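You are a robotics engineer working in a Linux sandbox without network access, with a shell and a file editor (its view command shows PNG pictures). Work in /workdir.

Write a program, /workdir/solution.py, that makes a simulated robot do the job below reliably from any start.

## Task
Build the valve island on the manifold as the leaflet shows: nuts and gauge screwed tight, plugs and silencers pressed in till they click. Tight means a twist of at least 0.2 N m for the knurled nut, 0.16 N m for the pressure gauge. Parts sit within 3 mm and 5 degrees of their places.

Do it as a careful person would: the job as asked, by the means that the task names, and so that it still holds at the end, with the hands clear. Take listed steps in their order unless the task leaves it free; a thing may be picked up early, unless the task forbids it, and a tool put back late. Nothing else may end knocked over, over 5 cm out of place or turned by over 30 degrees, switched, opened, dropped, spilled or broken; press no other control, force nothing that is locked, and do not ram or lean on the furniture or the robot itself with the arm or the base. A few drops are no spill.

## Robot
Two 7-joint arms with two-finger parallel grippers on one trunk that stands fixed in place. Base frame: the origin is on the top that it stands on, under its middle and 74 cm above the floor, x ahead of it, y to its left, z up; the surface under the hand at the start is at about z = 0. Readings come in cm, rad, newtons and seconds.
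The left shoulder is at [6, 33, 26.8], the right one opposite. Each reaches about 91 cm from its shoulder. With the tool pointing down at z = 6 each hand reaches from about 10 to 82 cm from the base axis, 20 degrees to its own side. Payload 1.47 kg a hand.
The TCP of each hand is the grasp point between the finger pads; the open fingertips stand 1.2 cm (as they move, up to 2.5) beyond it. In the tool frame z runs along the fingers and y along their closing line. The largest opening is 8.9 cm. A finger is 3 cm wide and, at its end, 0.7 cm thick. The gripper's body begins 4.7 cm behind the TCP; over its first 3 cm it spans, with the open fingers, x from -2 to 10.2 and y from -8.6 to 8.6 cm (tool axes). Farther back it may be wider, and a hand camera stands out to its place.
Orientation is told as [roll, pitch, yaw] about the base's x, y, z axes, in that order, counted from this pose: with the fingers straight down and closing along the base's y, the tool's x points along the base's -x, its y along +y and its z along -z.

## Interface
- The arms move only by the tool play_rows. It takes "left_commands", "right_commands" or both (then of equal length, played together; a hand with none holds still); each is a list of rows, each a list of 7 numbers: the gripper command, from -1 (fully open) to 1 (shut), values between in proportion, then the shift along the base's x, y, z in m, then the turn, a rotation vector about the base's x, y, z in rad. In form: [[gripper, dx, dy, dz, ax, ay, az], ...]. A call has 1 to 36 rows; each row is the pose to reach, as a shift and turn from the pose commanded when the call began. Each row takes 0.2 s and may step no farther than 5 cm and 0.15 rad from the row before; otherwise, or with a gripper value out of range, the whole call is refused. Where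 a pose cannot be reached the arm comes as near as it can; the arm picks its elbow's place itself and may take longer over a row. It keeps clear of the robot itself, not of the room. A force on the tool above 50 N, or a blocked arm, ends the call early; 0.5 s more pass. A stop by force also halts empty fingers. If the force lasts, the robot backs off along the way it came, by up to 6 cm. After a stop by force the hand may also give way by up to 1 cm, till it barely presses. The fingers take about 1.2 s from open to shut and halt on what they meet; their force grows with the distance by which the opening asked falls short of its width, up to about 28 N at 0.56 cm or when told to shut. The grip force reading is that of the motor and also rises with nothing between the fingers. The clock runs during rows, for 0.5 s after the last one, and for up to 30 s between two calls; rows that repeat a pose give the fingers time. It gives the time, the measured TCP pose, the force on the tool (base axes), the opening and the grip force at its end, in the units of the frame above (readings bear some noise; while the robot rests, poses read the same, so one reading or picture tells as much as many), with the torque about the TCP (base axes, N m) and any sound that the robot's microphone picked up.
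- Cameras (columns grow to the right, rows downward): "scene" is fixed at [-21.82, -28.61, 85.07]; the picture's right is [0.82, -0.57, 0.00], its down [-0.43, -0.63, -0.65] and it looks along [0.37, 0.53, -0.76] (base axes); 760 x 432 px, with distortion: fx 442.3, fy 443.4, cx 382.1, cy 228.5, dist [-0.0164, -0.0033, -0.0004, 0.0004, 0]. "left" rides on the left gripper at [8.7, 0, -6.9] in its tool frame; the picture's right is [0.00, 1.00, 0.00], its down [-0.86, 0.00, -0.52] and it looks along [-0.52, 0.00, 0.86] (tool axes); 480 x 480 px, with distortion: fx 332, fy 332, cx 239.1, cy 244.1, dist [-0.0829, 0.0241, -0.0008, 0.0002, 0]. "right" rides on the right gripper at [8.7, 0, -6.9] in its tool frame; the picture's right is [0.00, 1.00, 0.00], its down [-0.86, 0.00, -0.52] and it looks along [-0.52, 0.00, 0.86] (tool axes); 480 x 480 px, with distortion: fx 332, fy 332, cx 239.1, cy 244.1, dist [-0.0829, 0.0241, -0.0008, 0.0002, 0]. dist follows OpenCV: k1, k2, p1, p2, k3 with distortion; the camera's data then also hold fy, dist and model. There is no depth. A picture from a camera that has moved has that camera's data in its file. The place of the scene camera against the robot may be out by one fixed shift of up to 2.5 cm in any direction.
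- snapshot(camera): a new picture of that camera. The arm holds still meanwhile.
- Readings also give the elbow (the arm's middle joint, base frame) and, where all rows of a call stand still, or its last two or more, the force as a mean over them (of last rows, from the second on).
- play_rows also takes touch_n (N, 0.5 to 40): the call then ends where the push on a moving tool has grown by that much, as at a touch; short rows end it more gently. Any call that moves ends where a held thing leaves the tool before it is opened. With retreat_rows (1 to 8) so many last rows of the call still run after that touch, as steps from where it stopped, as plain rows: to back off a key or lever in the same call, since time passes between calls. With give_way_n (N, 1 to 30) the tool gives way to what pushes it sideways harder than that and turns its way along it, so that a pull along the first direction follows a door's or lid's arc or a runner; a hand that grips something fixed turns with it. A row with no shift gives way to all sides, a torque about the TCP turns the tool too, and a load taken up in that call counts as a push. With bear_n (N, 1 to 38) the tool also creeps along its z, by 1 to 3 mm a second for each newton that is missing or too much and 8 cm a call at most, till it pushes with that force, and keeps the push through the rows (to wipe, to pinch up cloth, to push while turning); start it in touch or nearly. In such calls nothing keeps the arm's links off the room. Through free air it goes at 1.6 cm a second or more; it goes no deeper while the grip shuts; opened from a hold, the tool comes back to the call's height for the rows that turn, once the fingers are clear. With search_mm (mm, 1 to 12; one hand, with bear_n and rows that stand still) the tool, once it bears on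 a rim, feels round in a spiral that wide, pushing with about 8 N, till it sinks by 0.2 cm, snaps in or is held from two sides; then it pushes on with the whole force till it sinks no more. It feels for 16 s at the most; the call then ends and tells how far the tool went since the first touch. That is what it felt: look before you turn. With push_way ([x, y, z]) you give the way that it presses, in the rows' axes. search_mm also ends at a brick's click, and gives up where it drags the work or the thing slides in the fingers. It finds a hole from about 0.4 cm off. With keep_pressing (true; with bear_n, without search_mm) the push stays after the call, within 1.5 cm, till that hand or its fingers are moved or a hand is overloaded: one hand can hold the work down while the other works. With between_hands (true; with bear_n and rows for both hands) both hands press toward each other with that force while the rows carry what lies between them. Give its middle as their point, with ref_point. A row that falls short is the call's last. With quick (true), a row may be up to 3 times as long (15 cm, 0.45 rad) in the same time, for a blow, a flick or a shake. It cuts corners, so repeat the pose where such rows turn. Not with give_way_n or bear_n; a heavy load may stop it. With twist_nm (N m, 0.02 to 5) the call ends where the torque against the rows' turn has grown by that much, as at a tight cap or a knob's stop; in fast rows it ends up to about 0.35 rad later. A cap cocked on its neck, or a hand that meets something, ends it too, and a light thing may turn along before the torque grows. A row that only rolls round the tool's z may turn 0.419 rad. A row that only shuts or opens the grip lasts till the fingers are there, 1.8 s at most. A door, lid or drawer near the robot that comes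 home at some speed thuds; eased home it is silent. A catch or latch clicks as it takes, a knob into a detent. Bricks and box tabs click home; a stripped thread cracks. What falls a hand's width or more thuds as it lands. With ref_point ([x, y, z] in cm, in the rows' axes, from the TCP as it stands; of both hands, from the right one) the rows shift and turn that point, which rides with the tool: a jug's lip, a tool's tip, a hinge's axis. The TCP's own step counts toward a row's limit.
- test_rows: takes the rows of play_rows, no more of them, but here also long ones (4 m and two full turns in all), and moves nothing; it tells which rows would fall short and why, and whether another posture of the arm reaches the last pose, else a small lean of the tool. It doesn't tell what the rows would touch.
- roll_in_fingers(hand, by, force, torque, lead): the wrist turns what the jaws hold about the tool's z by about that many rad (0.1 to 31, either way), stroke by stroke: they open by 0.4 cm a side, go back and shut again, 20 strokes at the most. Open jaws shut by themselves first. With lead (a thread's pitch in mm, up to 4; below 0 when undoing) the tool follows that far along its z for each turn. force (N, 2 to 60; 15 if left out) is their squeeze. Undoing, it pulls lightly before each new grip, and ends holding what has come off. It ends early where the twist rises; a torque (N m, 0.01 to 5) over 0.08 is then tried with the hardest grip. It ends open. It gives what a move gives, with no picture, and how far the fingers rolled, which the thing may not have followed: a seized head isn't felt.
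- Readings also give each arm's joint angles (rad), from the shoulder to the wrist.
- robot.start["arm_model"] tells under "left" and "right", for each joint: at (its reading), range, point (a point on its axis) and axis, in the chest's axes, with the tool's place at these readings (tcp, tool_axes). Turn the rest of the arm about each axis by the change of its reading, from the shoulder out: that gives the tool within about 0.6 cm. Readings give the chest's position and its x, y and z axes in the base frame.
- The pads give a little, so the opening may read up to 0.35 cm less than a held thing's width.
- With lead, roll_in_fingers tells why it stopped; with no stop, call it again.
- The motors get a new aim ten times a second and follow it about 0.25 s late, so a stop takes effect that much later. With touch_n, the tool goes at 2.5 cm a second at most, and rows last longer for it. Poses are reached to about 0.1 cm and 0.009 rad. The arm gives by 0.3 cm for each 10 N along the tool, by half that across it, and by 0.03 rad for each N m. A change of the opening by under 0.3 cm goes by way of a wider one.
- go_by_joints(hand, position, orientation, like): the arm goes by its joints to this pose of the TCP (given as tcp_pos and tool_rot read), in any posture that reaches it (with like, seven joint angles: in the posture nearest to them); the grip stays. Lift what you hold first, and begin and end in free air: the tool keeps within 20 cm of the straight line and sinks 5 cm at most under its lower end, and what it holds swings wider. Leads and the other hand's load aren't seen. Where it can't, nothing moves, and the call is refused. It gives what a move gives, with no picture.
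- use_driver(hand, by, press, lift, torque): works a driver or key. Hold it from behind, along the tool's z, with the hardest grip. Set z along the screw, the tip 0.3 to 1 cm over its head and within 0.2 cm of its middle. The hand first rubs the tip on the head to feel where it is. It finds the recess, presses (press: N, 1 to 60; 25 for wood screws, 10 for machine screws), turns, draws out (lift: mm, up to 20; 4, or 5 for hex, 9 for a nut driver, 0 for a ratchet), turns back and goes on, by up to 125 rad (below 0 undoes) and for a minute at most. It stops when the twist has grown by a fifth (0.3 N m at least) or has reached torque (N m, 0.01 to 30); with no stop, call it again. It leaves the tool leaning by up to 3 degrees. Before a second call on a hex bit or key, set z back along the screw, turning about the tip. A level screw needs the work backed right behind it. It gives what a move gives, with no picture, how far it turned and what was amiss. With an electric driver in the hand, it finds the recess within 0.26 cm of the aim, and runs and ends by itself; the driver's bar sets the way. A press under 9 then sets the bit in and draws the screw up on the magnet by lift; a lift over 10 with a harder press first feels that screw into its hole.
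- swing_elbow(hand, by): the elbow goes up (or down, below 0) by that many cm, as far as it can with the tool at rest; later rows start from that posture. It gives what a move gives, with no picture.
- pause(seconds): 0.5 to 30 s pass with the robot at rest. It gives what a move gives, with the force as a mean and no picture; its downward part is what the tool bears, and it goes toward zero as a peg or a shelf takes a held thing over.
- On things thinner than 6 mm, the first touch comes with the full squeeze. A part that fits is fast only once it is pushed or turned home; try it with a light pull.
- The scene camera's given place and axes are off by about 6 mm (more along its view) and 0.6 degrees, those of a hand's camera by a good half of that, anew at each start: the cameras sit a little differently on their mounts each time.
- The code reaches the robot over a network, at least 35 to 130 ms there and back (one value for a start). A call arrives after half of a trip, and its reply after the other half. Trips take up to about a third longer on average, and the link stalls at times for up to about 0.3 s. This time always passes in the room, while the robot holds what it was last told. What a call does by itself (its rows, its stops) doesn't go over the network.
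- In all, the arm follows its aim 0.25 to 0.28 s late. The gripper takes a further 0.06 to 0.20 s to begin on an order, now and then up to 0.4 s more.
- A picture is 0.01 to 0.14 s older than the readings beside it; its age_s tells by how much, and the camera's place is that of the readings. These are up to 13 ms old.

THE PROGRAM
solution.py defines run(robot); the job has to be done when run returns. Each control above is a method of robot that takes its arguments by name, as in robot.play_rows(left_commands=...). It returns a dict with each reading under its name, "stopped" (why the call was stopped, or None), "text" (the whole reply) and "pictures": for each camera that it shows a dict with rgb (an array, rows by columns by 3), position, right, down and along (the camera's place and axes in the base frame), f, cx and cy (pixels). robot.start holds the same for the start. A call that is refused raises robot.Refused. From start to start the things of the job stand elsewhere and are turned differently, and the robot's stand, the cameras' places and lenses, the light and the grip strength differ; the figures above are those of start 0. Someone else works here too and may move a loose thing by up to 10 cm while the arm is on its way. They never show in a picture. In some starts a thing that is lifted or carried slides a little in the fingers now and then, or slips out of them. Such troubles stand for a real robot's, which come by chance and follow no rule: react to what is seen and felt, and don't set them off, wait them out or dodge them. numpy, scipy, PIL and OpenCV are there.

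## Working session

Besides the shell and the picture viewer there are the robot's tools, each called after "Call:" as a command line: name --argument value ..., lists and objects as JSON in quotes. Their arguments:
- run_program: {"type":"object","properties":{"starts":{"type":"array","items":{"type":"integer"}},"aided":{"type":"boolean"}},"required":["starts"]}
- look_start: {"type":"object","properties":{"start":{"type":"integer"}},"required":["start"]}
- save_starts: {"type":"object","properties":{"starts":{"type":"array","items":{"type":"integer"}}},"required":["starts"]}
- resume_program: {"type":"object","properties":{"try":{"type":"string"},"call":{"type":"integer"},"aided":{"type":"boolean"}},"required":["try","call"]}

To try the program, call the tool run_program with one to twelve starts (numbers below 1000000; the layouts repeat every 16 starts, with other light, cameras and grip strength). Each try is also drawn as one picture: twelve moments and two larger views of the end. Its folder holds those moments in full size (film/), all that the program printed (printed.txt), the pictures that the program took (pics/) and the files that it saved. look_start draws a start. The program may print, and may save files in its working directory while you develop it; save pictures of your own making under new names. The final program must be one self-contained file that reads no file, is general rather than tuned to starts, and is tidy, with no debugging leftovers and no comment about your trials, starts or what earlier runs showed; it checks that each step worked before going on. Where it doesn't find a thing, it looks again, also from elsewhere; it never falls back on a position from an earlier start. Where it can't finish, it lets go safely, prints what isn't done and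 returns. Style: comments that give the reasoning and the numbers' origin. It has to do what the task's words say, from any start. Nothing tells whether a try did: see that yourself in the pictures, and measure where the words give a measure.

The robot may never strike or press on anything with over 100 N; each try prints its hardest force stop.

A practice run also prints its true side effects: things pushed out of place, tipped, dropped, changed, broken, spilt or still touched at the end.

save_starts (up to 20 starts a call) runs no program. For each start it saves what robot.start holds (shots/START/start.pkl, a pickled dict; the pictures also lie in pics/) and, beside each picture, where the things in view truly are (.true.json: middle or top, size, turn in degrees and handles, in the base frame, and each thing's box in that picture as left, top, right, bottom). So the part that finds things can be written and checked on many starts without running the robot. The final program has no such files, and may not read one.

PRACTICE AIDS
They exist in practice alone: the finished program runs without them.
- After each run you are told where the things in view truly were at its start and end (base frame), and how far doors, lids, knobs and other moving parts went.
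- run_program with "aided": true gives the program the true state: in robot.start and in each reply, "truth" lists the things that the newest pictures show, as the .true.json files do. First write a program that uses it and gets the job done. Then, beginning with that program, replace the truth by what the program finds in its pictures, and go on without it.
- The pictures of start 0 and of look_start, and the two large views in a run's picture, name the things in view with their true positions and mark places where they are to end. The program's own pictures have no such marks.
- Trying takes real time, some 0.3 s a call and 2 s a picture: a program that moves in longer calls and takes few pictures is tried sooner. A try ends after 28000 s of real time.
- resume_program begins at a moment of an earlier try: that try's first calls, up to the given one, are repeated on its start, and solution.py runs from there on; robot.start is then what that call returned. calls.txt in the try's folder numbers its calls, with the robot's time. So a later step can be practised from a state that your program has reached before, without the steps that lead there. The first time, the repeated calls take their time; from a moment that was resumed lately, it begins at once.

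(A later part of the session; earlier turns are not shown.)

```bash
cd /workdir && cat dev/src/20_arm.py dev/src/50_motion.py
```

```text
# --------------------------------------------------------------------------------------
# The robot's shape and kinematics. Sizes not given with the task are measured off pictures.
# --------------------------------------------------------------------------------------
FULL_OPENING = 8.9

# Capsules round the right arm's links with all joints at 0, from the arm's foot:
# (joints before the link, one end, other end, radius). The left arm is its mirror image.
LINKS = (
    (0, (0, 0, 0), (0, 0, 15), 5.2), (1, (0, 0, 15), (0, 0, 26.7), 5.0),
    (2, (0, 0, 26.7), (0, 7.5, 26.7), 5.0), (2, (0, 7.5, 26.7), (0, 7.5, 38), 5.0),
    (2, (0, 7.5, 38), (0, 0, 38), 5.0), (2, (0, 0, 38), (0, 0, 45), 4.8),
    (3, (0, 0, 45), (0, 0, 50), 4.6), (3, (0, 0, 50), (5.25, 0, 56), 4.6),
    (4, (5.25, 0, 56), (5.25, -7.5, 56), 4.6), (4, (5.25, -7.5, 56), (-2.5, -7.5, 63), 4.6),
    (4, (-2.5, -7.5, 63), (-2.5, 0, 63), 4.6), (4, (-2.5, 0, 63), (-2.5, 0, 74), 4.6),
    (5, (-2.5, 0, 74), (-2.5, -6, 82), 3.8), (5, (-2.5, -6, 82), (-2.5, -6, 90.3), 3.8),
    (6, (-2.5, -6, 90.3), (-2.5, 2, 90.3), 4.5), (6, (-2.5, 1, 90.3), (-10.1, 0, 90), 4.5),
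    (6, (-10.1, 0, 88.5), (-10.1, 0, 97), 4.5), (7, (-10.1, 0, 97), (-10.1, 0, 102), 4.2),
)
ROBOT_GAP = 1.2  # the robot itself stops about 1 cm short of its own body

# Foot, neck, bracket and pole of the mast between the arms, and the arms' foot plates and cables.
FIXED_BODY = [
    Solid.between((-5, -5, 0), (5, 5, 4), 0.9, cylinder=True),
    Solid.between((-3.6, -3.6, 4), (3.6, 3.6, 8.5), 0.9, cylinder=True),
    Solid.between((-11, -2.8, 8.4), (7.4, 2.8, 10.7), 0.5),
    Solid.capsule((-0.3, 0, 10.6), (-21, 0, 80), 1.7 + ROBOT_GAP),
] + [solid for y in (-33, 33) for solid in (
    Solid.between((-0.4, y - 6.4, 0), (12.4, y + 6.4, 1.0), 0.6, cylinder=True),
    Solid.between((-5, y - 3, 0), (2, y + 3, 5), ROBOT_GAP))]


MAST_BALLS = np.vstack([
    balls_along((0, 0, 1), (0, 0, 3), 5.0), balls_along((0, 0, 4), (0, 0, 8), 3.8),
    balls_along((-10, 0, 9.5), (5, 0, 9.5), 3.3), balls_along((-0.3, 0, 10.6), (-21, 0, 80), 2.4)])
FOOT_BALLS = np.array([(6 + 4.6 * math.cos(a), y + 4.6 * math.sin(a), 0.5, 2.0)
                       for a in np.arange(16) * math.pi / 8 for y in (-33, 33)]
                      + [(x, y, 3, 3.0) for x in (-3, 0) for y in (-33, 33)])


def fingertip(opening):
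    """How far the fingertips stand beyond the TCP: they swing on 5.5 cm links."""
    return math.sqrt(5.5 ** 2 - (opening / 2 - 0.82) ** 2) - 2.98


@functools.lru_cache(maxsize=None)
def hand_balls(opening):
    """Balls that fill the gripper and its camera, in the tool's frame."""
    tip, pad = fingertip(opening), opening / 2
    hinge = (0, min(pad + 4.4, 7.9), tip - 7.1)
    finger = np.vstack([
        balls_along((-1.15, pad + 0.35, tip - 0.35), (1.15, pad + 0.35, tip - 0.35), 0.38),
        *(balls_along((x, pad + 0.35, tip - 0.8), (x, pad + 0.35, tip - 3.6), 0.42)
          for x in (-1.15, 1.15)),
        balls_along((0, pad + 0.7, tip - 1.5), (0, pad + 0.9, tip - 4.2), 0.85),
        balls_along((0, pad + 1.6, tip - 4.9), hinge, 0.85),
        balls_along(hinge, (0, 4, -8.5), 1.0),
        [(0, 2.6, -7.4, 2.7), (0, 1.5, -10.5, 3.8), (0, 1.5, -14, 3.8), (-4, 1, -9.9, 2.0)]])
    middle = [(0, 0, -7.4, 2.7), (8.9, 0, -8.2, 2.2), (6, 0, -10.3, 1.5), (0, 5, -16.5, 1.6)]
    return np.vstack([finger, finger * (1, -1, 1, 1), middle])


# A few large balls round the same gripper do for keeping it off the robot's own arms.
HAND_HULL = np.array([(0, 0, -1, 3.5), (0, 4.5, -5.5, 3.2), (0, -4.5, -5.5, 3.2), (0, 0, -10, 5.4),
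                      (8.9, 0, -8.2, 3.2)])

# Ways of holding the arm, in order of preference: (third joint, wrist turned over). With the
# third joint at 0 the arm lies in one upright plane, which takes the least room.
POSTURES = ((0.0, False), (0.6, False), (-0.6, False), (0.5, True), (-0.5, True),
            (1.2, False), (-1.2, False))


class Kinematics:
    """One arm's joints and links, for whole stacks of poses at a time."""

    def __init__(self, start, name):
        model = start["arm_model"][name]
        chest = frame(*start["chest axes"], start["chest position"])
        self.limits = np.array(model["range"]) + (0.06, -0.06)
        self.points = apply(chest, model["point"])
        self.axes = unit(np.array(model["axis"]) @ chest[:3, :3].T)
        tool = chest @ frame(*model["tool_axes"], model["tcp"])
        tool[:3, :3] = Rotation.from_matrix(tool[:3, :3]).as_matrix()

        # The model is given at the present readings: turn it back to all joints at 0.
        back = self.links(-np.array([model["at"]]))[:, 0]
        self.axes = np.array([pose[:3, :3] @ axis for pose, axis in zip(back, self.axes)])
        self.points = np.array([apply(pose, point) for pose, point in zip(back, self.points)])
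        self.tool = back[7] @ tool
        self.foot = self.points[0] * (1, 1, 0)
        self.side = np.sign(self.foot[1])
        mirror = (1, -self.side, 1)
        self.capsules = [(link, self.foot + np.multiply(a, mirror),
                          self.foot + np.multiply(b, mirror), radius)
                         for link, a, b, radius in LINKS]
        balls = [(link, ball) for link, a, b, radius in self.capsules
                 for ball in balls_along(a, b, radius)]
        balls += [(8, (*apply(self.tool, ball[:3]), ball[3])) for ball in HAND_HULL]
        self.ball_link = np.array([link for link, _ in balls])
        self.ball = np.array([ball for _, ball in balls])

    def links(self, joints):
        """For n sets of joint angles, how each of the 8 links has moved (8 x n x 4 x 4)."""
        poses = [np.tile(np.eye(4), (len(joints), 1, 1))]
        for point, axis, angle in zip(self.points, self.axes, joints.T):
            own = turn(axis, angle)
            own[:, :3, 3] = point - own[:, :3, :3] @ point
            poses.append(poses[-1] @ own)
        return np.array(poses)

    def forward(self, joints):
        return self.links(np.atleast_2d(joints))[7] @ self.tool

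    def solve(self, goals, posture=POSTURES[0], seed=None):
        """Joint angles for a stack of tool poses, by damped Newton steps; and which are valid."""
        third, turned_over = posture
        if seed is None:
            wrist = apply(goals, (0, 0, -24)) - self.foot
            joints = np.tile([0, -0.2, third, 2.2, 0, 1.1, 0], (len(goals), 1))
            joints[:, 0] = np.arctan2(wrist[:, 1], wrist[:, 0]) * self.axes[0, 2] - third
            if turned_over:
                joints[:, 4:6] = (math.copysign(2.7, -third), -1.0)
            own = inverse(self.forward(joints)) @ goals
            joints[:, 6] = np.arctan2(own[:, 1, 0] - own[:, 0, 1], own[:, 0, 0] + own[:, 1, 1])
            joints[:, 6] *= np.sign(self.axes[6] @ self.tool[:3, 2])
        else:
            joints = np.array(np.broadcast_to(seed, (len(goals), 7)))
        free = [0, 1, 3, 4, 5, 6]
        lever = 20.0  # cm per rad, to weigh turns against shifts
        open_ = np.arange(len(goals))
        for _ in range(25):
            links = self.links(joints[open_])
            tools = links[7] @ self.tool
            by, spin = difference(goals[open_], tools)
            error = np.hstack([by, lever * spin])
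            axes = np.stack([links[i][:, :3, :3] @ self.axes[i] for i in free], 1)
            points = np.stack([apply(links[i], self.points[i]) for i in free], 1)
            rates = np.concatenate([np.cross(axes, tools[:, None, :3, 3] - points), lever * axes], 2)
            step = np.linalg.solve(rates @ rates.transpose(0, 2, 1) + 0.3 * np.eye(6),
                                   rates @ error[..., None])[..., 0]
            step *= np.minimum(1, 0.5 / np.maximum(np.abs(step).max(1, keepdims=True), 1e-9))
            joints[np.ix_(open_, free)] += step
            open_ = open_[np.abs(error).max(1) > 0.005]
            if not len(open_):
                break
        middle = self.limits.mean(1)
        joints = middle + wrap(joints - middle)
        valid = ((joints > self.limits[:, 0]) & (joints < self.limits[:, 1])).all(1)
        valid &= joints[:, 3] > 0.75  # the elbow is straight at 0.4 and goes soft and slow near it
        valid[open_] = False
        return joints, valid

    def centres(self, joints):
        """Where the balls that fill the links are, for n sets of joint angles (n x m x 3)."""
        links = self.links(joints)
        return np.concatenate([apply(links[min(link, 7)], self.ball[self.ball_link == link, :3])
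                               for link in range(9)], 1)

    def clearance(self, joints, solids):
        """Least distance of the links from the solids, and of the wrist and hand from the arm."""
        centres = self.centres(joints)
        radii, link = self.ball[:, 3], self.ball_link
        moving = (link >= 2) & (link <= 7)
        least = clearance(centres[:, moving], radii[moving], solids)
        for inner, outer in ((link <= 2, link >= 6), ((link == 3) | (link == 4), link == 8)):
            apart = np.linalg.norm(centres[:, inner, None] - centres[:, None, outer], axis=-1)
            apart -= radii[inner, None] + radii[outer] + 0.3
            least = np.minimum(least, apart.min((1, 2)))
        return least

    def solids(self, joints):
        """The arm at these joint angles, as the other arm has to see it."""
        links = self.links(np.array([joints]))[:, 0]
        solids = [Solid.capsule(apply(links[link], a), apply(links[link], b), radius + ROBOT_GAP)
                  for link, a, b, radius in self.capsules]
        return solids + [Solid(links[7] @ self.tool @ shift(ball[:3]), (0, 0, 0), ball[3] + 2.5)
                         for ball in HAND_HULL]


# --------------------------------------------------------------------------------------
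# Moving
# --------------------------------------------------------------------------------------
TRAVEL_GAP = 0.8  # kept on top of each solid's own gap where the arm goes fast
NO_LOAD = np.zeros((0, 4))
CAMERA_DOWN = 0.54  # the tool's pitch at which its camera looks straight down


def effort(change):
    """Rough cost of a change of the joint angles, in rad of the large joints."""
    return np.linalg.norm(change * (1, 1, 1, 1, 0.6, 0.6, 0.4), axis=-1)


class Hand:
    """One arm with its gripper and camera."""

    def __init__(self, cell, name):
        self.cell, self.name = cell, name
        start = cell.robot.start
        self.arm = Kinematics(start, name)
        self.aim = self.pose  # the pose last commanded, which rows count from
        self.asked = self.opening  # the opening last commanded
        self.load = NO_LOAD  # balls that fill what the hand holds, in the tool's frame
        self.mount = inverse(self.pose) @ camera_pose(start["pictures"][name])
        self.table_colour = None
        self.parked = False

    def reading(self, key):
        return self.cell.reply[f"{self.name}_{key}"]

    @property
    def pose(self):
        return tool_pose(self.reading("tcp_pos"), *self.reading("tool_rot"))

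    @property
    def joints(self):
        return np.array(self.reading("joint angles"))

    @property
    def opening(self):
        return float(np.clip(self.reading("opening"), 0, FULL_OPENING))

    @property
    def force(self):
        return np.array(self.cell.reply.get(f"{self.name}_mean force", self.reading("ft_force")))

    @property
    def other(self):
        return next(hand for hand in self.cell.hands if hand is not self)

    def balls(self, opening=None):
        return np.vstack([hand_balls(round(self.opening if opening is None else opening, 1)),
                          self.load])

    def surroundings(self, without=(), other_joints=None):
        """Everything that this arm has to keep clear of."""
        joints = self.other.joints if other_joints is None else other_joints
        return self.cell.room.solids(without) + self.other.arm.solids(joints)

    # ---- rows ----

    def play(self, steps, **options):
        """Plays (opening, pose) steps as rows. Returns why the call stopped early, or None."""
        rows = []
        for opening, pose in steps:
            by, spin = difference(pose, self.aim)
            rows.append([float(v) for v in (1 - 2 * opening / FULL_OPENING, *by / 100, *spin)])
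        begin, self.parked = self.aim, False
        reply = self.cell.take(self.cell.robot.play_rows(**{f"{self.name}_commands": rows}, **options))
        stopped = reply["stopped"]
        row = re.search(r"row (\d+)", stopped or "")
        self.rows_done = min(int(row.group(1)), len(steps)) if row else len(steps)
        self.asked, end = steps[self.rows_done - 1]
        if stopped and "on the row's line" in stopped:
            way = unit(end[:3, 3] - begin[:3, 3])
            self.aim = moved(end, way * (way @ (self.pose[:3, 3] - end[:3, 3])))
        elif stopped or "out of reach" in reply["text"]:
            self.aim, stopped = self.pose, stopped or "out of reach"
        else:
            self.aim = end
        log_reply(self, 'rows%d %s' % (len(rows), options or ''))  #DBG
        return stopped

    def line(self, goal, opening=None, step=2.5, rest=0, **options):
        """Goes straight to a pose, by `step` cm a row at the most, then rests for some rows."""
        opening = self.asked if opening is None else opening
        by, spin = difference(goal, self.aim)
        count = max(1, min(36 - rest, math.ceil(np.linalg.norm(by) / step)),
                    math.ceil(np.linalg.norm(spin) / 0.13))
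        poses = [moved(self.aim, by * part, spin * part) for part in np.arange(1, count + 1) / count]
        return self.play([(opening, pose) for pose in poses + poses[-1:] * rest], **options)

    def nudge(self, by, **options):
        return self.line(moved(self.aim, by), **options)

    def grip(self, opening):
        """Opens or shuts the fingers. A row that does nothing else lasts till they are there."""
        self.play([(min(opening, FULL_OPENING), self.aim)] * 2)

    def settle(self, goal):
        """Takes up the 0.1 to 0.2 cm by which the joints stick short of a pose in free air.

        They move in steps of about 0.06 cm at the tool, so less than that is left alone.
        """
        for _ in range(3):
            by, spin = difference(goal, self.pose)
            if np.linalg.norm(by[:2]) < 0.06 and np.linalg.norm(spin) < 0.006:
                break
            self.line(moved(self.aim, 0.75 * by, 0.75 * spin), rest=1)

    # ---- travel by the joints ----

    def slack(self, joints, solids, balls):
        """Least clearance of the links and of these balls on the tool, for sets of joint angles."""
        centres = apply(self.arm.forward(joints), balls[:, :3])
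        return np.minimum(self.arm.clearance(joints, solids), clearance(centres, balls[:, 3], solids))

    def leg_is_clear(self, begin, end, solids):
        """Whether the joints can go evenly from one set of angles to another."""
        # 60 cm is about the longest lever: no point moves more than 1.2 cm between samples.
        count = math.ceil(np.abs(end - begin) @ (60, 60, 40, 45, 30, 30, 10) / 1.2 / 1.5) + 2
        slack = self.slack(np.linspace(begin, end, count), solids, self.balls())
        # An end that lies in a tight place may be left or reached, but not by a tighter one.
        ramp = 0.05 * np.arange(count)
        need = np.minimum(np.minimum(slack[0] + ramp, slack[-1] + ramp[::-1]) - 0.15, TRAVEL_GAP)
        return bool((slack >= need).all())

    @staticmethod
    def tucked(base_angle, roll=0.0, shoulder=-0.62, third=0.0):
        """Joint angles with the arm drawn in and the hand pointing down from about 41 cm."""
        elbow = 1.5 - 0.92 * shoulder
        return np.array([base_angle - third, shoulder, third, elbow, 0, math.pi - shoulder - elbow, roll])

    def route(self, goal, solids):
        """The quickest clear way to the goal: straight, or by way of higher or drawn-in postures.

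        Legs are only checked once they lie on the quickest way that is left.
        """
        begin = self.joints
        ends, vias = np.array([begin, goal]), []
        for joints in ends:
            raised = shift([(0, 0, 5), (0, 0, 11), (0, 0, 22)]) @ self.arm.forward(joints)
            found, valid = self.arm.solve(raised, seed=joints)
            vias += list(found[valid])
        bearings = ends[:, 0] + 0.7 * ends[:, 2]
        for part, shoulder, third in itertools.product((0, 0.5, 1), (-0.62, -0.1), (0, 0.6, -0.6)):
            weights = (1 - part, part)
            vias.append(self.tucked(bearings @ weights, ends[:, 6] @ weights, shoulder, third))
        vias = np.array(vias + [self.tucked(0.0)])
        inside = ((vias > self.arm.limits[:, 0]) & (vias < self.arm.limits[:, 1])).all(1)
        nodes = np.vstack([ends, vias[inside & (self.slack(vias, solids, self.balls()) > TRAVEL_GAP)]])
        costs, clear = 0.7 + effort(nodes[:, None] - nodes), set()
        for _ in range(200):
            before = csgraph.dijkstra(costs, indices=1, return_predecessors=True)[1]
            if before[0] < 0:
                break
            path = [0]
            while path[-1] != 1:
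                path.append(before[path[-1]])
            for a, b in zip(path, path[1:]):
                if (a, b) not in clear and not self.leg_is_clear(nodes[a], nodes[b], solids):
                    costs[a, b] = costs[b, a] = np.inf
                    break
                clear.add((a, b))
            else:
                return nodes[path]
        return None

    def travel(self, goal):
        """Goes through free air to these joint angles."""
        path = self.route(goal, self.surroundings())
        if path is None:
            raise Trouble(f"the {self.name} arm finds no clear way")
        self.parked = False
        for begin, end in zip(path, path[1:]):
            for joints in self.pieces(begin, end):
                self.go(joints)

    def pieces(self, begin, end):
        """Cuts a leg till each piece is one that go_by_joints takes as it is.

        It would seek another way for a tool that strays 20 cm from the line or sinks by 5 cm.
        """
        way = self.arm.forward(np.linspace(begin, end, 9))[:, :3, 3]
        stray = np.linalg.norm(way - np.linspace(way[0], way[-1], 9), axis=1).max()
        if stray < 14 and way[:, 2].min() > min(way[0, 2], way[-1, 2]) - 3:
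            return [end]
        middle = (begin + end) / 2
        return self.pieces(begin, middle) + self.pieces(middle, end)

    def go(self, joints):
        pose = self.arm.forward(joints)[0]
        angles = Rotation.from_matrix((pose @ FINGERS_DOWN)[:3, :3]).as_euler("xyz")
        try:
            reply = self.cell.take(self.cell.robot.go_by_joints(
                hand=self.name, position=pose[:3, 3].tolist(), orientation=angles.tolist(),
                like=joints.tolist()))
        except self.cell.robot.Refused as refusal:
            raise Trouble(f"the {self.name} arm was refused its way: {refusal}") from None
        self.aim = self.pose if reply["stopped"] else pose
        log_reply(self, 'go dq %.2f' % np.abs(self.joints - joints).max())  #DBG
        if reply["stopped"]:
            raise Trouble(f"the {self.name} arm stopped on its way: {reply['stopped']}")

    def parking_place(self):
        """Joint angles out of the other arm's way: drawn in and as far outward as there is room."""
        places = np.array([self.tucked(angle) for angle in (-1.1, -0.8, -0.4, 0.0)])
        room = self.slack(places, self.cell.room.solids(), hand_balls(FULL_OPENING))
        return places[np.argmax(room > TRAVEL_GAP) if (room > TRAVEL_GAP).any() else -1]

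    def park(self):
        if not self.parked:
            self.travel(self.parking_place())
            self.parked = True

    def reach_any(self, goals, costs):
        """Travels to the cheapest of some poses that it can get to, and tells which that is."""
        solids, options = self.surroundings(), []
        for rank, posture in enumerate(POSTURES):
            joints, valid = self.arm.solve(goals, posture)
            index = np.flatnonzero(valid)
            if len(index):
                slack = self.slack(joints[index], solids, self.balls())
                total = costs[index] + 0.5 * min(rank, 2) + effort(joints[index] - self.joints)
                options += [(cost + 0.3 * (AMPLE - room), i, joints[i])
                            for cost, room, i in zip(total, slack, index) if room > TRAVEL_GAP]
        for _, i, joints in sorted(options, key=lambda option: option[0])[:6]:
            if self.route(joints, solids) is not None:
                self.travel(joints)
                return i
        raise Trouble(f"the {self.name} arm can't get there")

    # ---- the camera ----

    def view(self, point, distance, leans=(0, 0.25, -0.25, 0.5, -0.5), unlike=(), why=""):
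        """Pictures a point from some distance, with the camera as upright as there is room for.

        It turns the camera away from how it was turned for the pictures in `unlike`.
        """
        self.other.park()
        goals, costs = [], []
        for lean, yaw in itertools.product(leans, np.arange(16) * math.pi / 8):
            tool = tool_pose((0, 0, 0), pitch=CAMERA_DOWN + lean, yaw=yaw)
            goals.append(moved(tool, point - apply(tool @ self.mount, (0, 0, distance))))
            alike = max([0] + [tool[:3, 1] @ picture.tool[:3, 1] for picture in unlike])
            costs.append(5 * abs(lean - leans[0]) + 5 * alike)
        self.reach_any(np.array(goals), np.array(costs))
        return self.look(why)

    def look(self, why=""):
        """A picture from where the hand is, with the robot masked and the colours balanced."""
        reply = self.cell.robot.snapshot(camera=self.name)
        picture = Picture(reply["pictures"][self.name], self.pose, self.mount)
        log_picture(self.cell, self.name, reply, why, picture)  #DBG
        self.hide_robot(picture)
        self.balance(picture)
        return picture

    def balance(self, picture):
        room = self.cell.room
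        likely = room.expected(picture, room.parts) == MATERIAL["table"]
        self.table_colour = picture.balance(likely, self.table_colour)

    def hide_robot(self, picture):
        picture.hide(np.vstack([MAST_BALLS, FOOT_BALLS]))
        for hand in self.cell.hands:
            arm, balls = hand.arm, hand.balls()
            links = np.column_stack([arm.centres(hand.joints[None])[0], arm.ball[:, 3] + 0.3])
            picture.hide(links[arm.ball_link < (6 if hand is self else 9)])
            picture.hide(np.column_stack([apply(hand.pose, balls[:, :3]), balls[:, 3] + 0.08]))
```

```bash
cd /workdir && cat dev/src/30_picture.py dev/src/32_colours.py dev/src/33_shapes.py dev/src/35_kinds.py
```

```text
# --------------------------------------------------------------------------------------
# Pictures
# --------------------------------------------------------------------------------------
# Logarithms of red, green and blue to lightness, yellowness and greenness.
OPPONENTS = np.array([[1 / 3, 1, -0.5], [1 / 3, 0, 1], [1 / 3, -1, -0.5]], np.float32)

# The corners of a solid that just encloses the ball of radius 1.
BALL = 1.13 * unit([corner for corner in itertools.product((-1, 0, 1), repeat=3) if any(corner)])


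def camera_pose(data):
    pose = frame(data["right"], data["down"], data["along"], data["position"])
    pose[:3, :3] = Rotation.from_matrix(pose[:3, :3]).as_matrix()
    return pose


def sample(image, pixels):
    """An image's values between its pixels."""
    pixels = np.asarray(pixels, np.float32)
    rows = pixels if pixels.ndim == 3 else pixels.reshape(1, -1, 2)
    values = cv2.remap(image, rows, None, cv2.INTER_LINEAR, borderMode=cv2.BORDER_REPLICATE)
    return values.reshape(pixels.shape[:-1] + image.shape[2:])


class Picture:
    """A hand camera's picture with its pose and lens, and the pixels that the robot leaves clear."""

    def __init__(self, data, tool, mount):
        self.rgb, self.tool, self.pose = data["rgb"], tool, tool @ mount
        self.focal = np.array([data["f"], data.get("fy", data["f"])])
        self.centre = np.array([data["cx"], data["cy"]])
        self.distortion = np.array(data.get("dist", np.zeros(5)), float)
        self.clear = np.zeros(self.rgb.shape[:2], np.uint8)
        self.clear[2:-30, 2:-2] = 1  # the gripper's body shows in the last rows
        # In logarithms a contrast is the same in light and in shade; the 20 keeps grain down.
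        self.tones = np.log(self.rgb.astype(np.float32) + 20)

    @property
    def eye(self):
        return self.pose[:3, 3]

    def project(self, points):
        """Pixels of points in the base frame; far outside the picture for those behind it."""
        own = (np.asarray(points) - self.eye) @ self.pose[:3, :3]
        depth = np.maximum(own[..., 2], 1e-3)
        x, y = own[..., 0] / depth, own[..., 1] / depth
        r2 = np.minimum(x * x + y * y, 2.0)  # the lens formula folds back beyond the picture
        k1, k2, p1, p2, k3 = self.distortion
        radial = 1 + r2 * (k1 + r2 * (k2 + r2 * k3))
        bent = np.stack([x * radial + 2 * p1 * x * y + p2 * (r2 + 2 * x * x),
                         y * radial + 2 * p2 * x * y + p1 * (r2 + 2 * y * y)], -1)
        return np.clip(self.centre + self.focal * bent, -2e4, 2e4)

    def on_level(self, pixels, height):
        """Where the rays through these pixels meet a level plane."""
        pixels = np.asarray(pixels, float)
        lens = np.array([[self.focal[0], 0, self.centre[0]], [0, self.focal[1], self.centre[1]],
                         [0, 0, 1]])
        straight = cv2.undistortPoints(pixels.reshape(-1, 1, 2), lens, self.distortion)[:, 0]
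        rays = np.column_stack([straight, np.ones(len(straight))]) @ self.pose[:3, :3].T
        points = self.eye + rays * ((height - self.eye[2]) / np.minimum(rays[:, 2:], -1e-3))
        return points.reshape(pixels.shape[:-1] + (3,))

    def ground(self):
        """For each fourth pixel, the point of the table's plane that it looks at."""
        height, width = self.clear.shape
        return self.on_level(np.dstack(np.meshgrid(np.arange(2, width, 4), np.arange(2, height, 4))), 0)

    def level_view(self, low, high, height, step):
        """Pixels that show a grid (x down, y across) on a level plane, and the grid's points."""
        x, y = np.meshgrid(*(np.arange(a, b, step) for a, b in zip(low, high)), indexing="ij")
        points = np.stack([x, y, np.full_like(x, height)], -1).astype(np.float32)
        return self.project(points), points

    def shows(self, pixels):
        return sample(self.clear, pixels) > 0

    def scale_at(self, point):
        """Pixels to the cm at a point."""
        return self.focal[0] / max((point - self.eye) @ self.pose[:3, 2], 1.0)

    def hide(self, balls):
        """Marks the pixels behind some balls (rows of x, y, z and radius) as not clear."""
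        corners = balls[:, None, :3] + balls[:, None, 3:] * BALL
        depths = (corners - self.eye) @ self.pose[:3, 2]
        for outline, depth in zip(self.project(corners), depths):
            if (depth > 1.0).sum() > 13:
                hull = cv2.convexHull(np.round(outline[depth > 1.0]).astype(np.int32))
                cv2.fillConvexPoly(self.clear, hull, 0)

    def balance(self, likely, last):
        """Takes all colours relative to the table's nearby, which rids them of the camera's
        cast and exposure and of broad shadows.

        `likely` marks pixels that should show the table. Returns the table's colour; where
        too little of it shows, that is the `last` one of this camera.
        """
        colours = cv2.GaussianBlur(self.tones, (0, 0), 0.7) @ OPPONENTS
        small, likely = colours[2::4, 2::4], (likely & (self.clear > 0))[2::4, 2::4]
        table = last
        if likely.mean() > 0.04 or last is None:
            # The table is the yellowest of the broad surfaces: close in on it from that side.
            chosen = small[likely if likely.any() else ~likely]
            table = chosen[np.argsort(chosen[:, 1])[int(0.7 * len(chosen))]]
            for _ in range(4):
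                table = np.median(chosen[np.abs(chosen - table)[:, 1] < 0.07], 0)
        nearby = np.broadcast_to(table, small.shape)
        for spread in ((0.6, 0.04, 0.04), (0.3, 0.03, 0.03)):
            weight = likely * np.exp(-0.5 * (((small - nearby) / spread) ** 2).sum(-1))
            total = cv2.GaussianBlur(np.dstack([weight[..., None] * (small - table), weight]), (0, 0), 6)
            nearby = table + total[..., :3] / (total[..., 3:] + 0.01)
        self.colours = colours - cv2.resize(nearby.astype(np.float32), colours.shape[1::-1])
        self.costs = material_costs(self.colours)
        return table


# Lightness, yellowness and greenness of each material against the table: (mean, spread).
MATERIALS = {
    "table": ((0.0, 0.0, 0.0), (0.10, 0.018, 0.012)),
    "shade": ((-0.35, -0.015, 0.0), (0.25, 0.025, 0.015)),
    "paper": ((0.2, -0.13, -0.04), (0.22, 0.035, 0.02)),
    "plate": ((-0.4, -0.28, -0.03), (0.2, 0.04, 0.02)),
    "metal": ((0.27, -0.19, -0.04), (0.24, 0.045, 0.03)),
    "steel": ((-0.4, -0.21, -0.02), (0.4, 0.08, 0.03)),
    "white": ((0.25, -0.14, -0.045), (0.22, 0.04, 0.025)),
    "grey": ((0.0, -0.18, -0.03), (0.24, 0.045, 0.02)),
    "black": ((-0.65, -0.17, -0.035), (0.27, 0.06, 0.025)),
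    "hole": ((-1.0, -0.1, -0.03), (0.3, 0.4, 0.08)),
    "gold": ((-0.1, 0.55, 0.16), (0.33, 0.2, 0.07)),
    "blue": ((-0.38, -0.85, -0.01), (0.3, 0.27, 0.05)),
    "orange": ((0.0, 0.35, -0.06), (0.22, 0.25, 0.04)),
}
MATERIAL = {name: index for index, name in enumerate(MATERIALS)}
UNKNOWN = len(MATERIALS)


def material_costs(colours):
    """Minus the log likelihood of each colour for each material (rows x columns x materials)."""
    costs = []
    for mean, spread in MATERIALS.values():
        off = (colours - np.float32(mean)) / np.float32(spread)
        costs.append(4 * np.log1p(np.einsum("...i,...i", off, off) / 8) + float(np.log(spread).sum()))
    costs[MATERIAL["table"]] = np.minimum(costs[MATERIAL["table"]], costs[MATERIAL["shade"]] + 0.5)
    return np.stack(costs, -1)


# --------------------------------------------------------------------------------------
# What the things look like. All sizes are measured off close, calibrated pictures.
# --------------------------------------------------------------------------------------
class Prism:
    """A convex piece of a thing: a polygon drawn out along the z axis of a pose."""

    def __init__(self, material, pose, polygon, length, rounding=0.0):
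        self.material, self.length, self.rounding = material, length, rounding
        self.base, self.axis = pose[:3, 3], pose[:3, 2]
        bottom = apply(pose, np.column_stack([polygon, np.zeros(len(polygon))]))
        top = bottom + length * self.axis
        self.corners = np.vstack([bottom, top])
        self.round = len(polygon) > 8
        along = np.roll(bottom, -1, 0) - bottom
        sides = unit(np.cross(along, self.axis))
        # An edge: its start, its run, the normals of its two faces, and whether it is sharp.
        self.edges = []
        for low, high, run, side, last in zip(bottom, top, along, sides, np.roll(sides, 1, 0)):
            self.edges.append((high, run, self.axis, side if length else self.axis, True))
            if length:
                self.edges.append((low, run, -self.axis, side, True))
                self.edges.append((low, high - low, last, side, not self.round))


def rod(material, base, axis, length, diameter, sides=28, rounding=0.0):
    angles = 2 * math.pi * np.arange(sides) / sides
    polygon = diameter / 2 * np.column_stack([np.cos(angles), np.sin(angles)])
    return Prism(material, pointing(axis, base), polygon, length, rounding)


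def block(material, base, axis, length, width, depth, rounding=0.0):
    polygon = np.array([(-1, -1), (1, -1), (1, 1), (-1, 1)]) * (width / 2, depth / 2)
    return Prism(material, pointing(axis, base), polygon, length, rounding)


class Shape:
    """A body, and pieces or flat marks that stand on its faces or on one another."""

    def __init__(self, *prisms, spacing=0.25):
        self.prisms = prisms
        self.materials = [MATERIAL[prism.material] for prism in prisms]
        self.corners = np.vstack([prism.corners for prism in prisms])
        self.first = np.cumsum([len(prism.corners) for prism in prisms])[:-1]
        self.middle = (self.corners.min(0) + self.corners.max(0)) / 2
        self.radius = np.linalg.norm(self.corners - self.middle, axis=1).max()
        rows = []
        for index, prism in enumerate(prisms):
            for start, run, one, other, sharp in prism.edges:
                length = np.linalg.norm(run)
                count = math.ceil(length / spacing)
                for part in (np.arange(count) + 0.5) / count:
                    rows.append((start + part * run, run / length, one, other, sharp,
                                 prism.rounding, length / count, index))
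        (self.points, self.runs, self.normals, self.other_normals, self.sharp, self.roundings,
         self.lengths, self.owners) = (np.array(column) for column in zip(*rows))

    def order(self, eye):
        """The prisms from back to front, for an eye given in the shape's own frame."""
        rest = range(1, len(self.prisms))
        front = [i for i in rest if (eye - self.prisms[i].base) @ self.prisms[i].axis > 0]
        return [i for i in reversed(rest) if i not in front and self.prisms[i].length] + [0] + front

    def paint(self, canvas, pose, picture, values, corner=(0, 0), scale=1.0):
        """Paints each prism's value where it shows. The canvas may be a scaled cut-out."""
        pixels = (picture.project(apply(pose, self.corners)) - corner) * scale
        outlines = np.split(np.round(pixels * 8).astype(np.int32), self.first)
        for i in self.order(apply(inverse(pose), picture.eye)):
            cv2.fillConvexPoly(canvas, cv2.convexHull(outlines[i]), int(values[i]), shift=3)

    def edges(self, pose, picture):
        """Points on the edges that the picture should show, their directions and lengths."""
        eye = apply(inverse(pose), picture.eye)
        sight = unit(eye - self.points)
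        one, other = ((normals * sight).sum(1) > 0 for normals in (self.normals, self.other_normals))
        outline = one != other
        # A rounded edge shows where the sight grazes it, or else halfway round.
        corner = self.normals + self.other_normals
        corner /= (corner * self.normals).sum(1, keepdims=True)
        grazed = unit(np.cross(self.runs, sight))
        grazed *= np.sign((grazed * corner).sum(1, keepdims=True))
        outward = np.where(outline[:, None], grazed, unit(corner))
        points = apply(pose, self.points + self.roundings[:, None] * (outward - corner))
        order = self.order(eye)
        depth = np.zeros(len(self.prisms), int)
        depth[order] = 1 + np.arange(len(order))
        canvas = np.zeros_like(picture.clear)
        self.paint(canvas, pose, picture, depth)
        pixels = picture.project(points)
        keep = (outline | (one & self.sharp)) & picture.shows(pixels)
        keep &= sample(canvas, np.round(pixels)) <= depth[self.owners]
        return points[keep], self.runs[keep] @ pose[:3, :3].T, self.lengths[keep]


# A part's frame: upright as it is fitted, the origin under its body, x away from the robot.
def valve_shape(colour):
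    return Shape(block(colour, (0, 0, 0), Z, 3.0, 8.4, 2.6, rounding=0.06),
                 rod("hole", (2.4, 0, 3.0), Z, 0, 0.9), rod("hole", (2.4, 0, 0), -Z, 0, 0.9),
                 rod("steel", (0.4, 0, 3.0), Z, 0.5, 0.46),
                 *(rod("black", (-4.2, 0, z), -X, 0.5, 0.95) for z in (0.85, 2.15)))


COIL_SHAPE = Shape(block("black", (0, 0, 0), Z, 2.8, 7.6, 2.8),
                   rod("hole", (2.2, 0, 2.8), Z, 0, 0.9), rod("hole", (2.2, 0, 0), -Z, 0, 0.9),
                   block("hole", (-2.4, 0, 2.8), Z, 0, 0.92, 1.32),
                   *(block("white", (1.0, y, 1.4), y * Y, 0, 1.0, 3.0) for y in (-1.4, 1.4)))
PLUG_SHAPE = Shape(block("grey", (0, 0, 0.8), Z, 2.4, 2.4, 2.2, rounding=0.15),
                   block("black", (0, 0, 0.8), -Z, 0.8, 0.8, 1.2),
                   rod("black", (-1.2, 0, 2.0), -X, 1.1, 1.35, sides=6),
                   rod("orange", (0, 0, 3.2), Z, 0, 0.6))
NUT_SHAPE = Shape(rod("steel", (0, 0, 0), Z, 1.6, 2.56),
                  *(rod(material, (0, 0, z), way, 0, diameter) for z, way in ((1.6, Z), (0, -Z))
                    for material, diameter in (("metal", 2.5), ("gold", 1.2), ("hole", 0.8))))
SILENCER_SHAPE = Shape(rod("white", (0, 0, 1.9), Z, 2.6, 1.6, rounding=0.2),
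                       rod("blue", (0, 0, 1.9), -Z, 0.5, 1.4), rod("blue", (0, 0, 1.4), -Z, 1.4, 0.8))
GAUGE_SHAPE = Shape(rod("black", (0, 0, 2.1), Z, 1.8, 4.2, rounding=0.08),
                    rod("white", (0, 0, 3.9), Z, 0, 3.9),
                    rod("gold", (0, 0, 2.1), -Z, 0.9, 1.6, sides=6), rod("gold", (0, 0, 1.2), -Z, 1.2, 1.0))

MANIFOLD_TOP = 2.8
STATIONS = (8.4, 2.8, -2.8, -8.4)
STUD_X, STUD_TOP = 2.4, 9.8
PORTS = [(x, y) for y in STATIONS for x in (-1.2, 0, 1.2)]
SILENCER_HOLES = [(2.6, 14.8), (-2.6, 14.8)]
GAUGE_HOLE = (0, -15.0)


MANIFOLD_SHAPE = Shape(block("metal", (0, -0.2, 0), Z, MANIFOLD_TOP, 10.4, 35.6),
                       *(block("metal", (0, y - 0.2, 0.3), y * Y, 2.4, 0.6, 3.8) for y in (-17.8, 17.8)),
                       *(rod("steel", (STUD_X, y, MANIFOLD_TOP), Z, 7.0, 0.8) for y in STATIONS),
                       *(rod("steel", (x, y, MANIFOLD_TOP), Z, 0, 1.1)
                         for x, y in PORTS + SILENCER_HOLES + [GAUGE_HOLE]), spacing=1.0)
PLATE_TOP = 2.0
PLATE_SHAPE = Shape(block("plate", (0, 0, 0), Z, PLATE_TOP, 19.0, 21.0), spacing=1.0)
CARD = turn(Y, 0.52)  # the leaflet leans back from its lower edge
LEAFLET_SHAPE = Shape(block("paper", (0, 0, 0), CARD[:3, 2], 30.2, 0.1, 42.6),
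                      block("paper", (0.1, 0, 0.1), X, 19.2, 42.6, 0.2), spacing=1.5)


# --------------------------------------------------------------------------------------
# The parts
# --------------------------------------------------------------------------------------
def leaning(angle):
    """Which way is down, in its own frame, for a part that has tipped toward its x."""
    return math.sin(angle) * X - math.cos(angle) * Z


class Kind:
    """A kind of part: its looks, and the ways in which it can lie (upright first)."""

    def __init__(self, name, shape, count, downs, round_=False):
        self.name, self.shape, self.count, self.round = name, shape, count, round_
        self.rests = []
        for down in [-Z] + downs:
            pose = np.eye(4)
            pose[:3, :3] = Rotation.align_vectors([-Z], [down])[0].as_matrix()
            self.rests.append(shift((0, 0, -apply(pose, shape.corners)[:, 2].min())) @ pose)
        self.guesses = np.array([turn(Z, yaw) @ rest for rest in self.rests
                                 for yaw in self.yaws(rest, 24)])

    def yaws(self, pose, count):
        """Turns about the vertical that make a difference to a part that lies like this."""
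        return [0.0] if self.round and abs(pose[2, 2]) > 0.99 else np.arange(count) * math.tau / count

    def solid(self, pose, gap):
        corners = self.shape.corners
        return Solid.between(corners.min(0), corners.max(0), gap, pose, cylinder=self.round)


BLUE_VALVE, GOLD_VALVE = (Kind(f"{colour} valve", valve_shape(colour), 2, [Y, -Y, X, leaning(-3.03)])
                          for colour in ("blue", "gold"))
COIL = Kind("coil", COIL_SHAPE, 4, [Y, -Y, X, -X, Z])
GAUGE = Kind("gauge", GAUGE_SHAPE, 1, [X, Z, leaning(0.92)], round_=True)
PLUG = Kind("plug", PLUG_SHAPE, 4, [X, Y, -Y, Z, -X, leaning(-0.63), leaning(0.75)])
SILENCER = Kind("silencer", SILENCER_SHAPE, 2, [X, Z], round_=True)
NUT = Kind("nut", NUT_SHAPE, 4, [X], round_=True)
KINDS = (BLUE_VALVE, GOLD_VALVE, COIL, GAUGE, PLUG, SILENCER, NUT)


class Part:
    """A part where it was last seen or left."""

    def __init__(self, kind, pose, sharpness=0.0):
        self.kind, self.pose = kind, pose
        self.sharpness = sharpness  # pixels to the cm of the picture that the pose comes from
        self.fitted = False

    @property
    def middle(self):
        return apply(self.pose, self.kind.shape.middle)

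    def solid(self):
        """A pose is good to about three pixels."""
        return self.kind.solid(self.pose, 0.15 if self.fitted else min(3 / max(self.sharpness, 1), 0.6))
```

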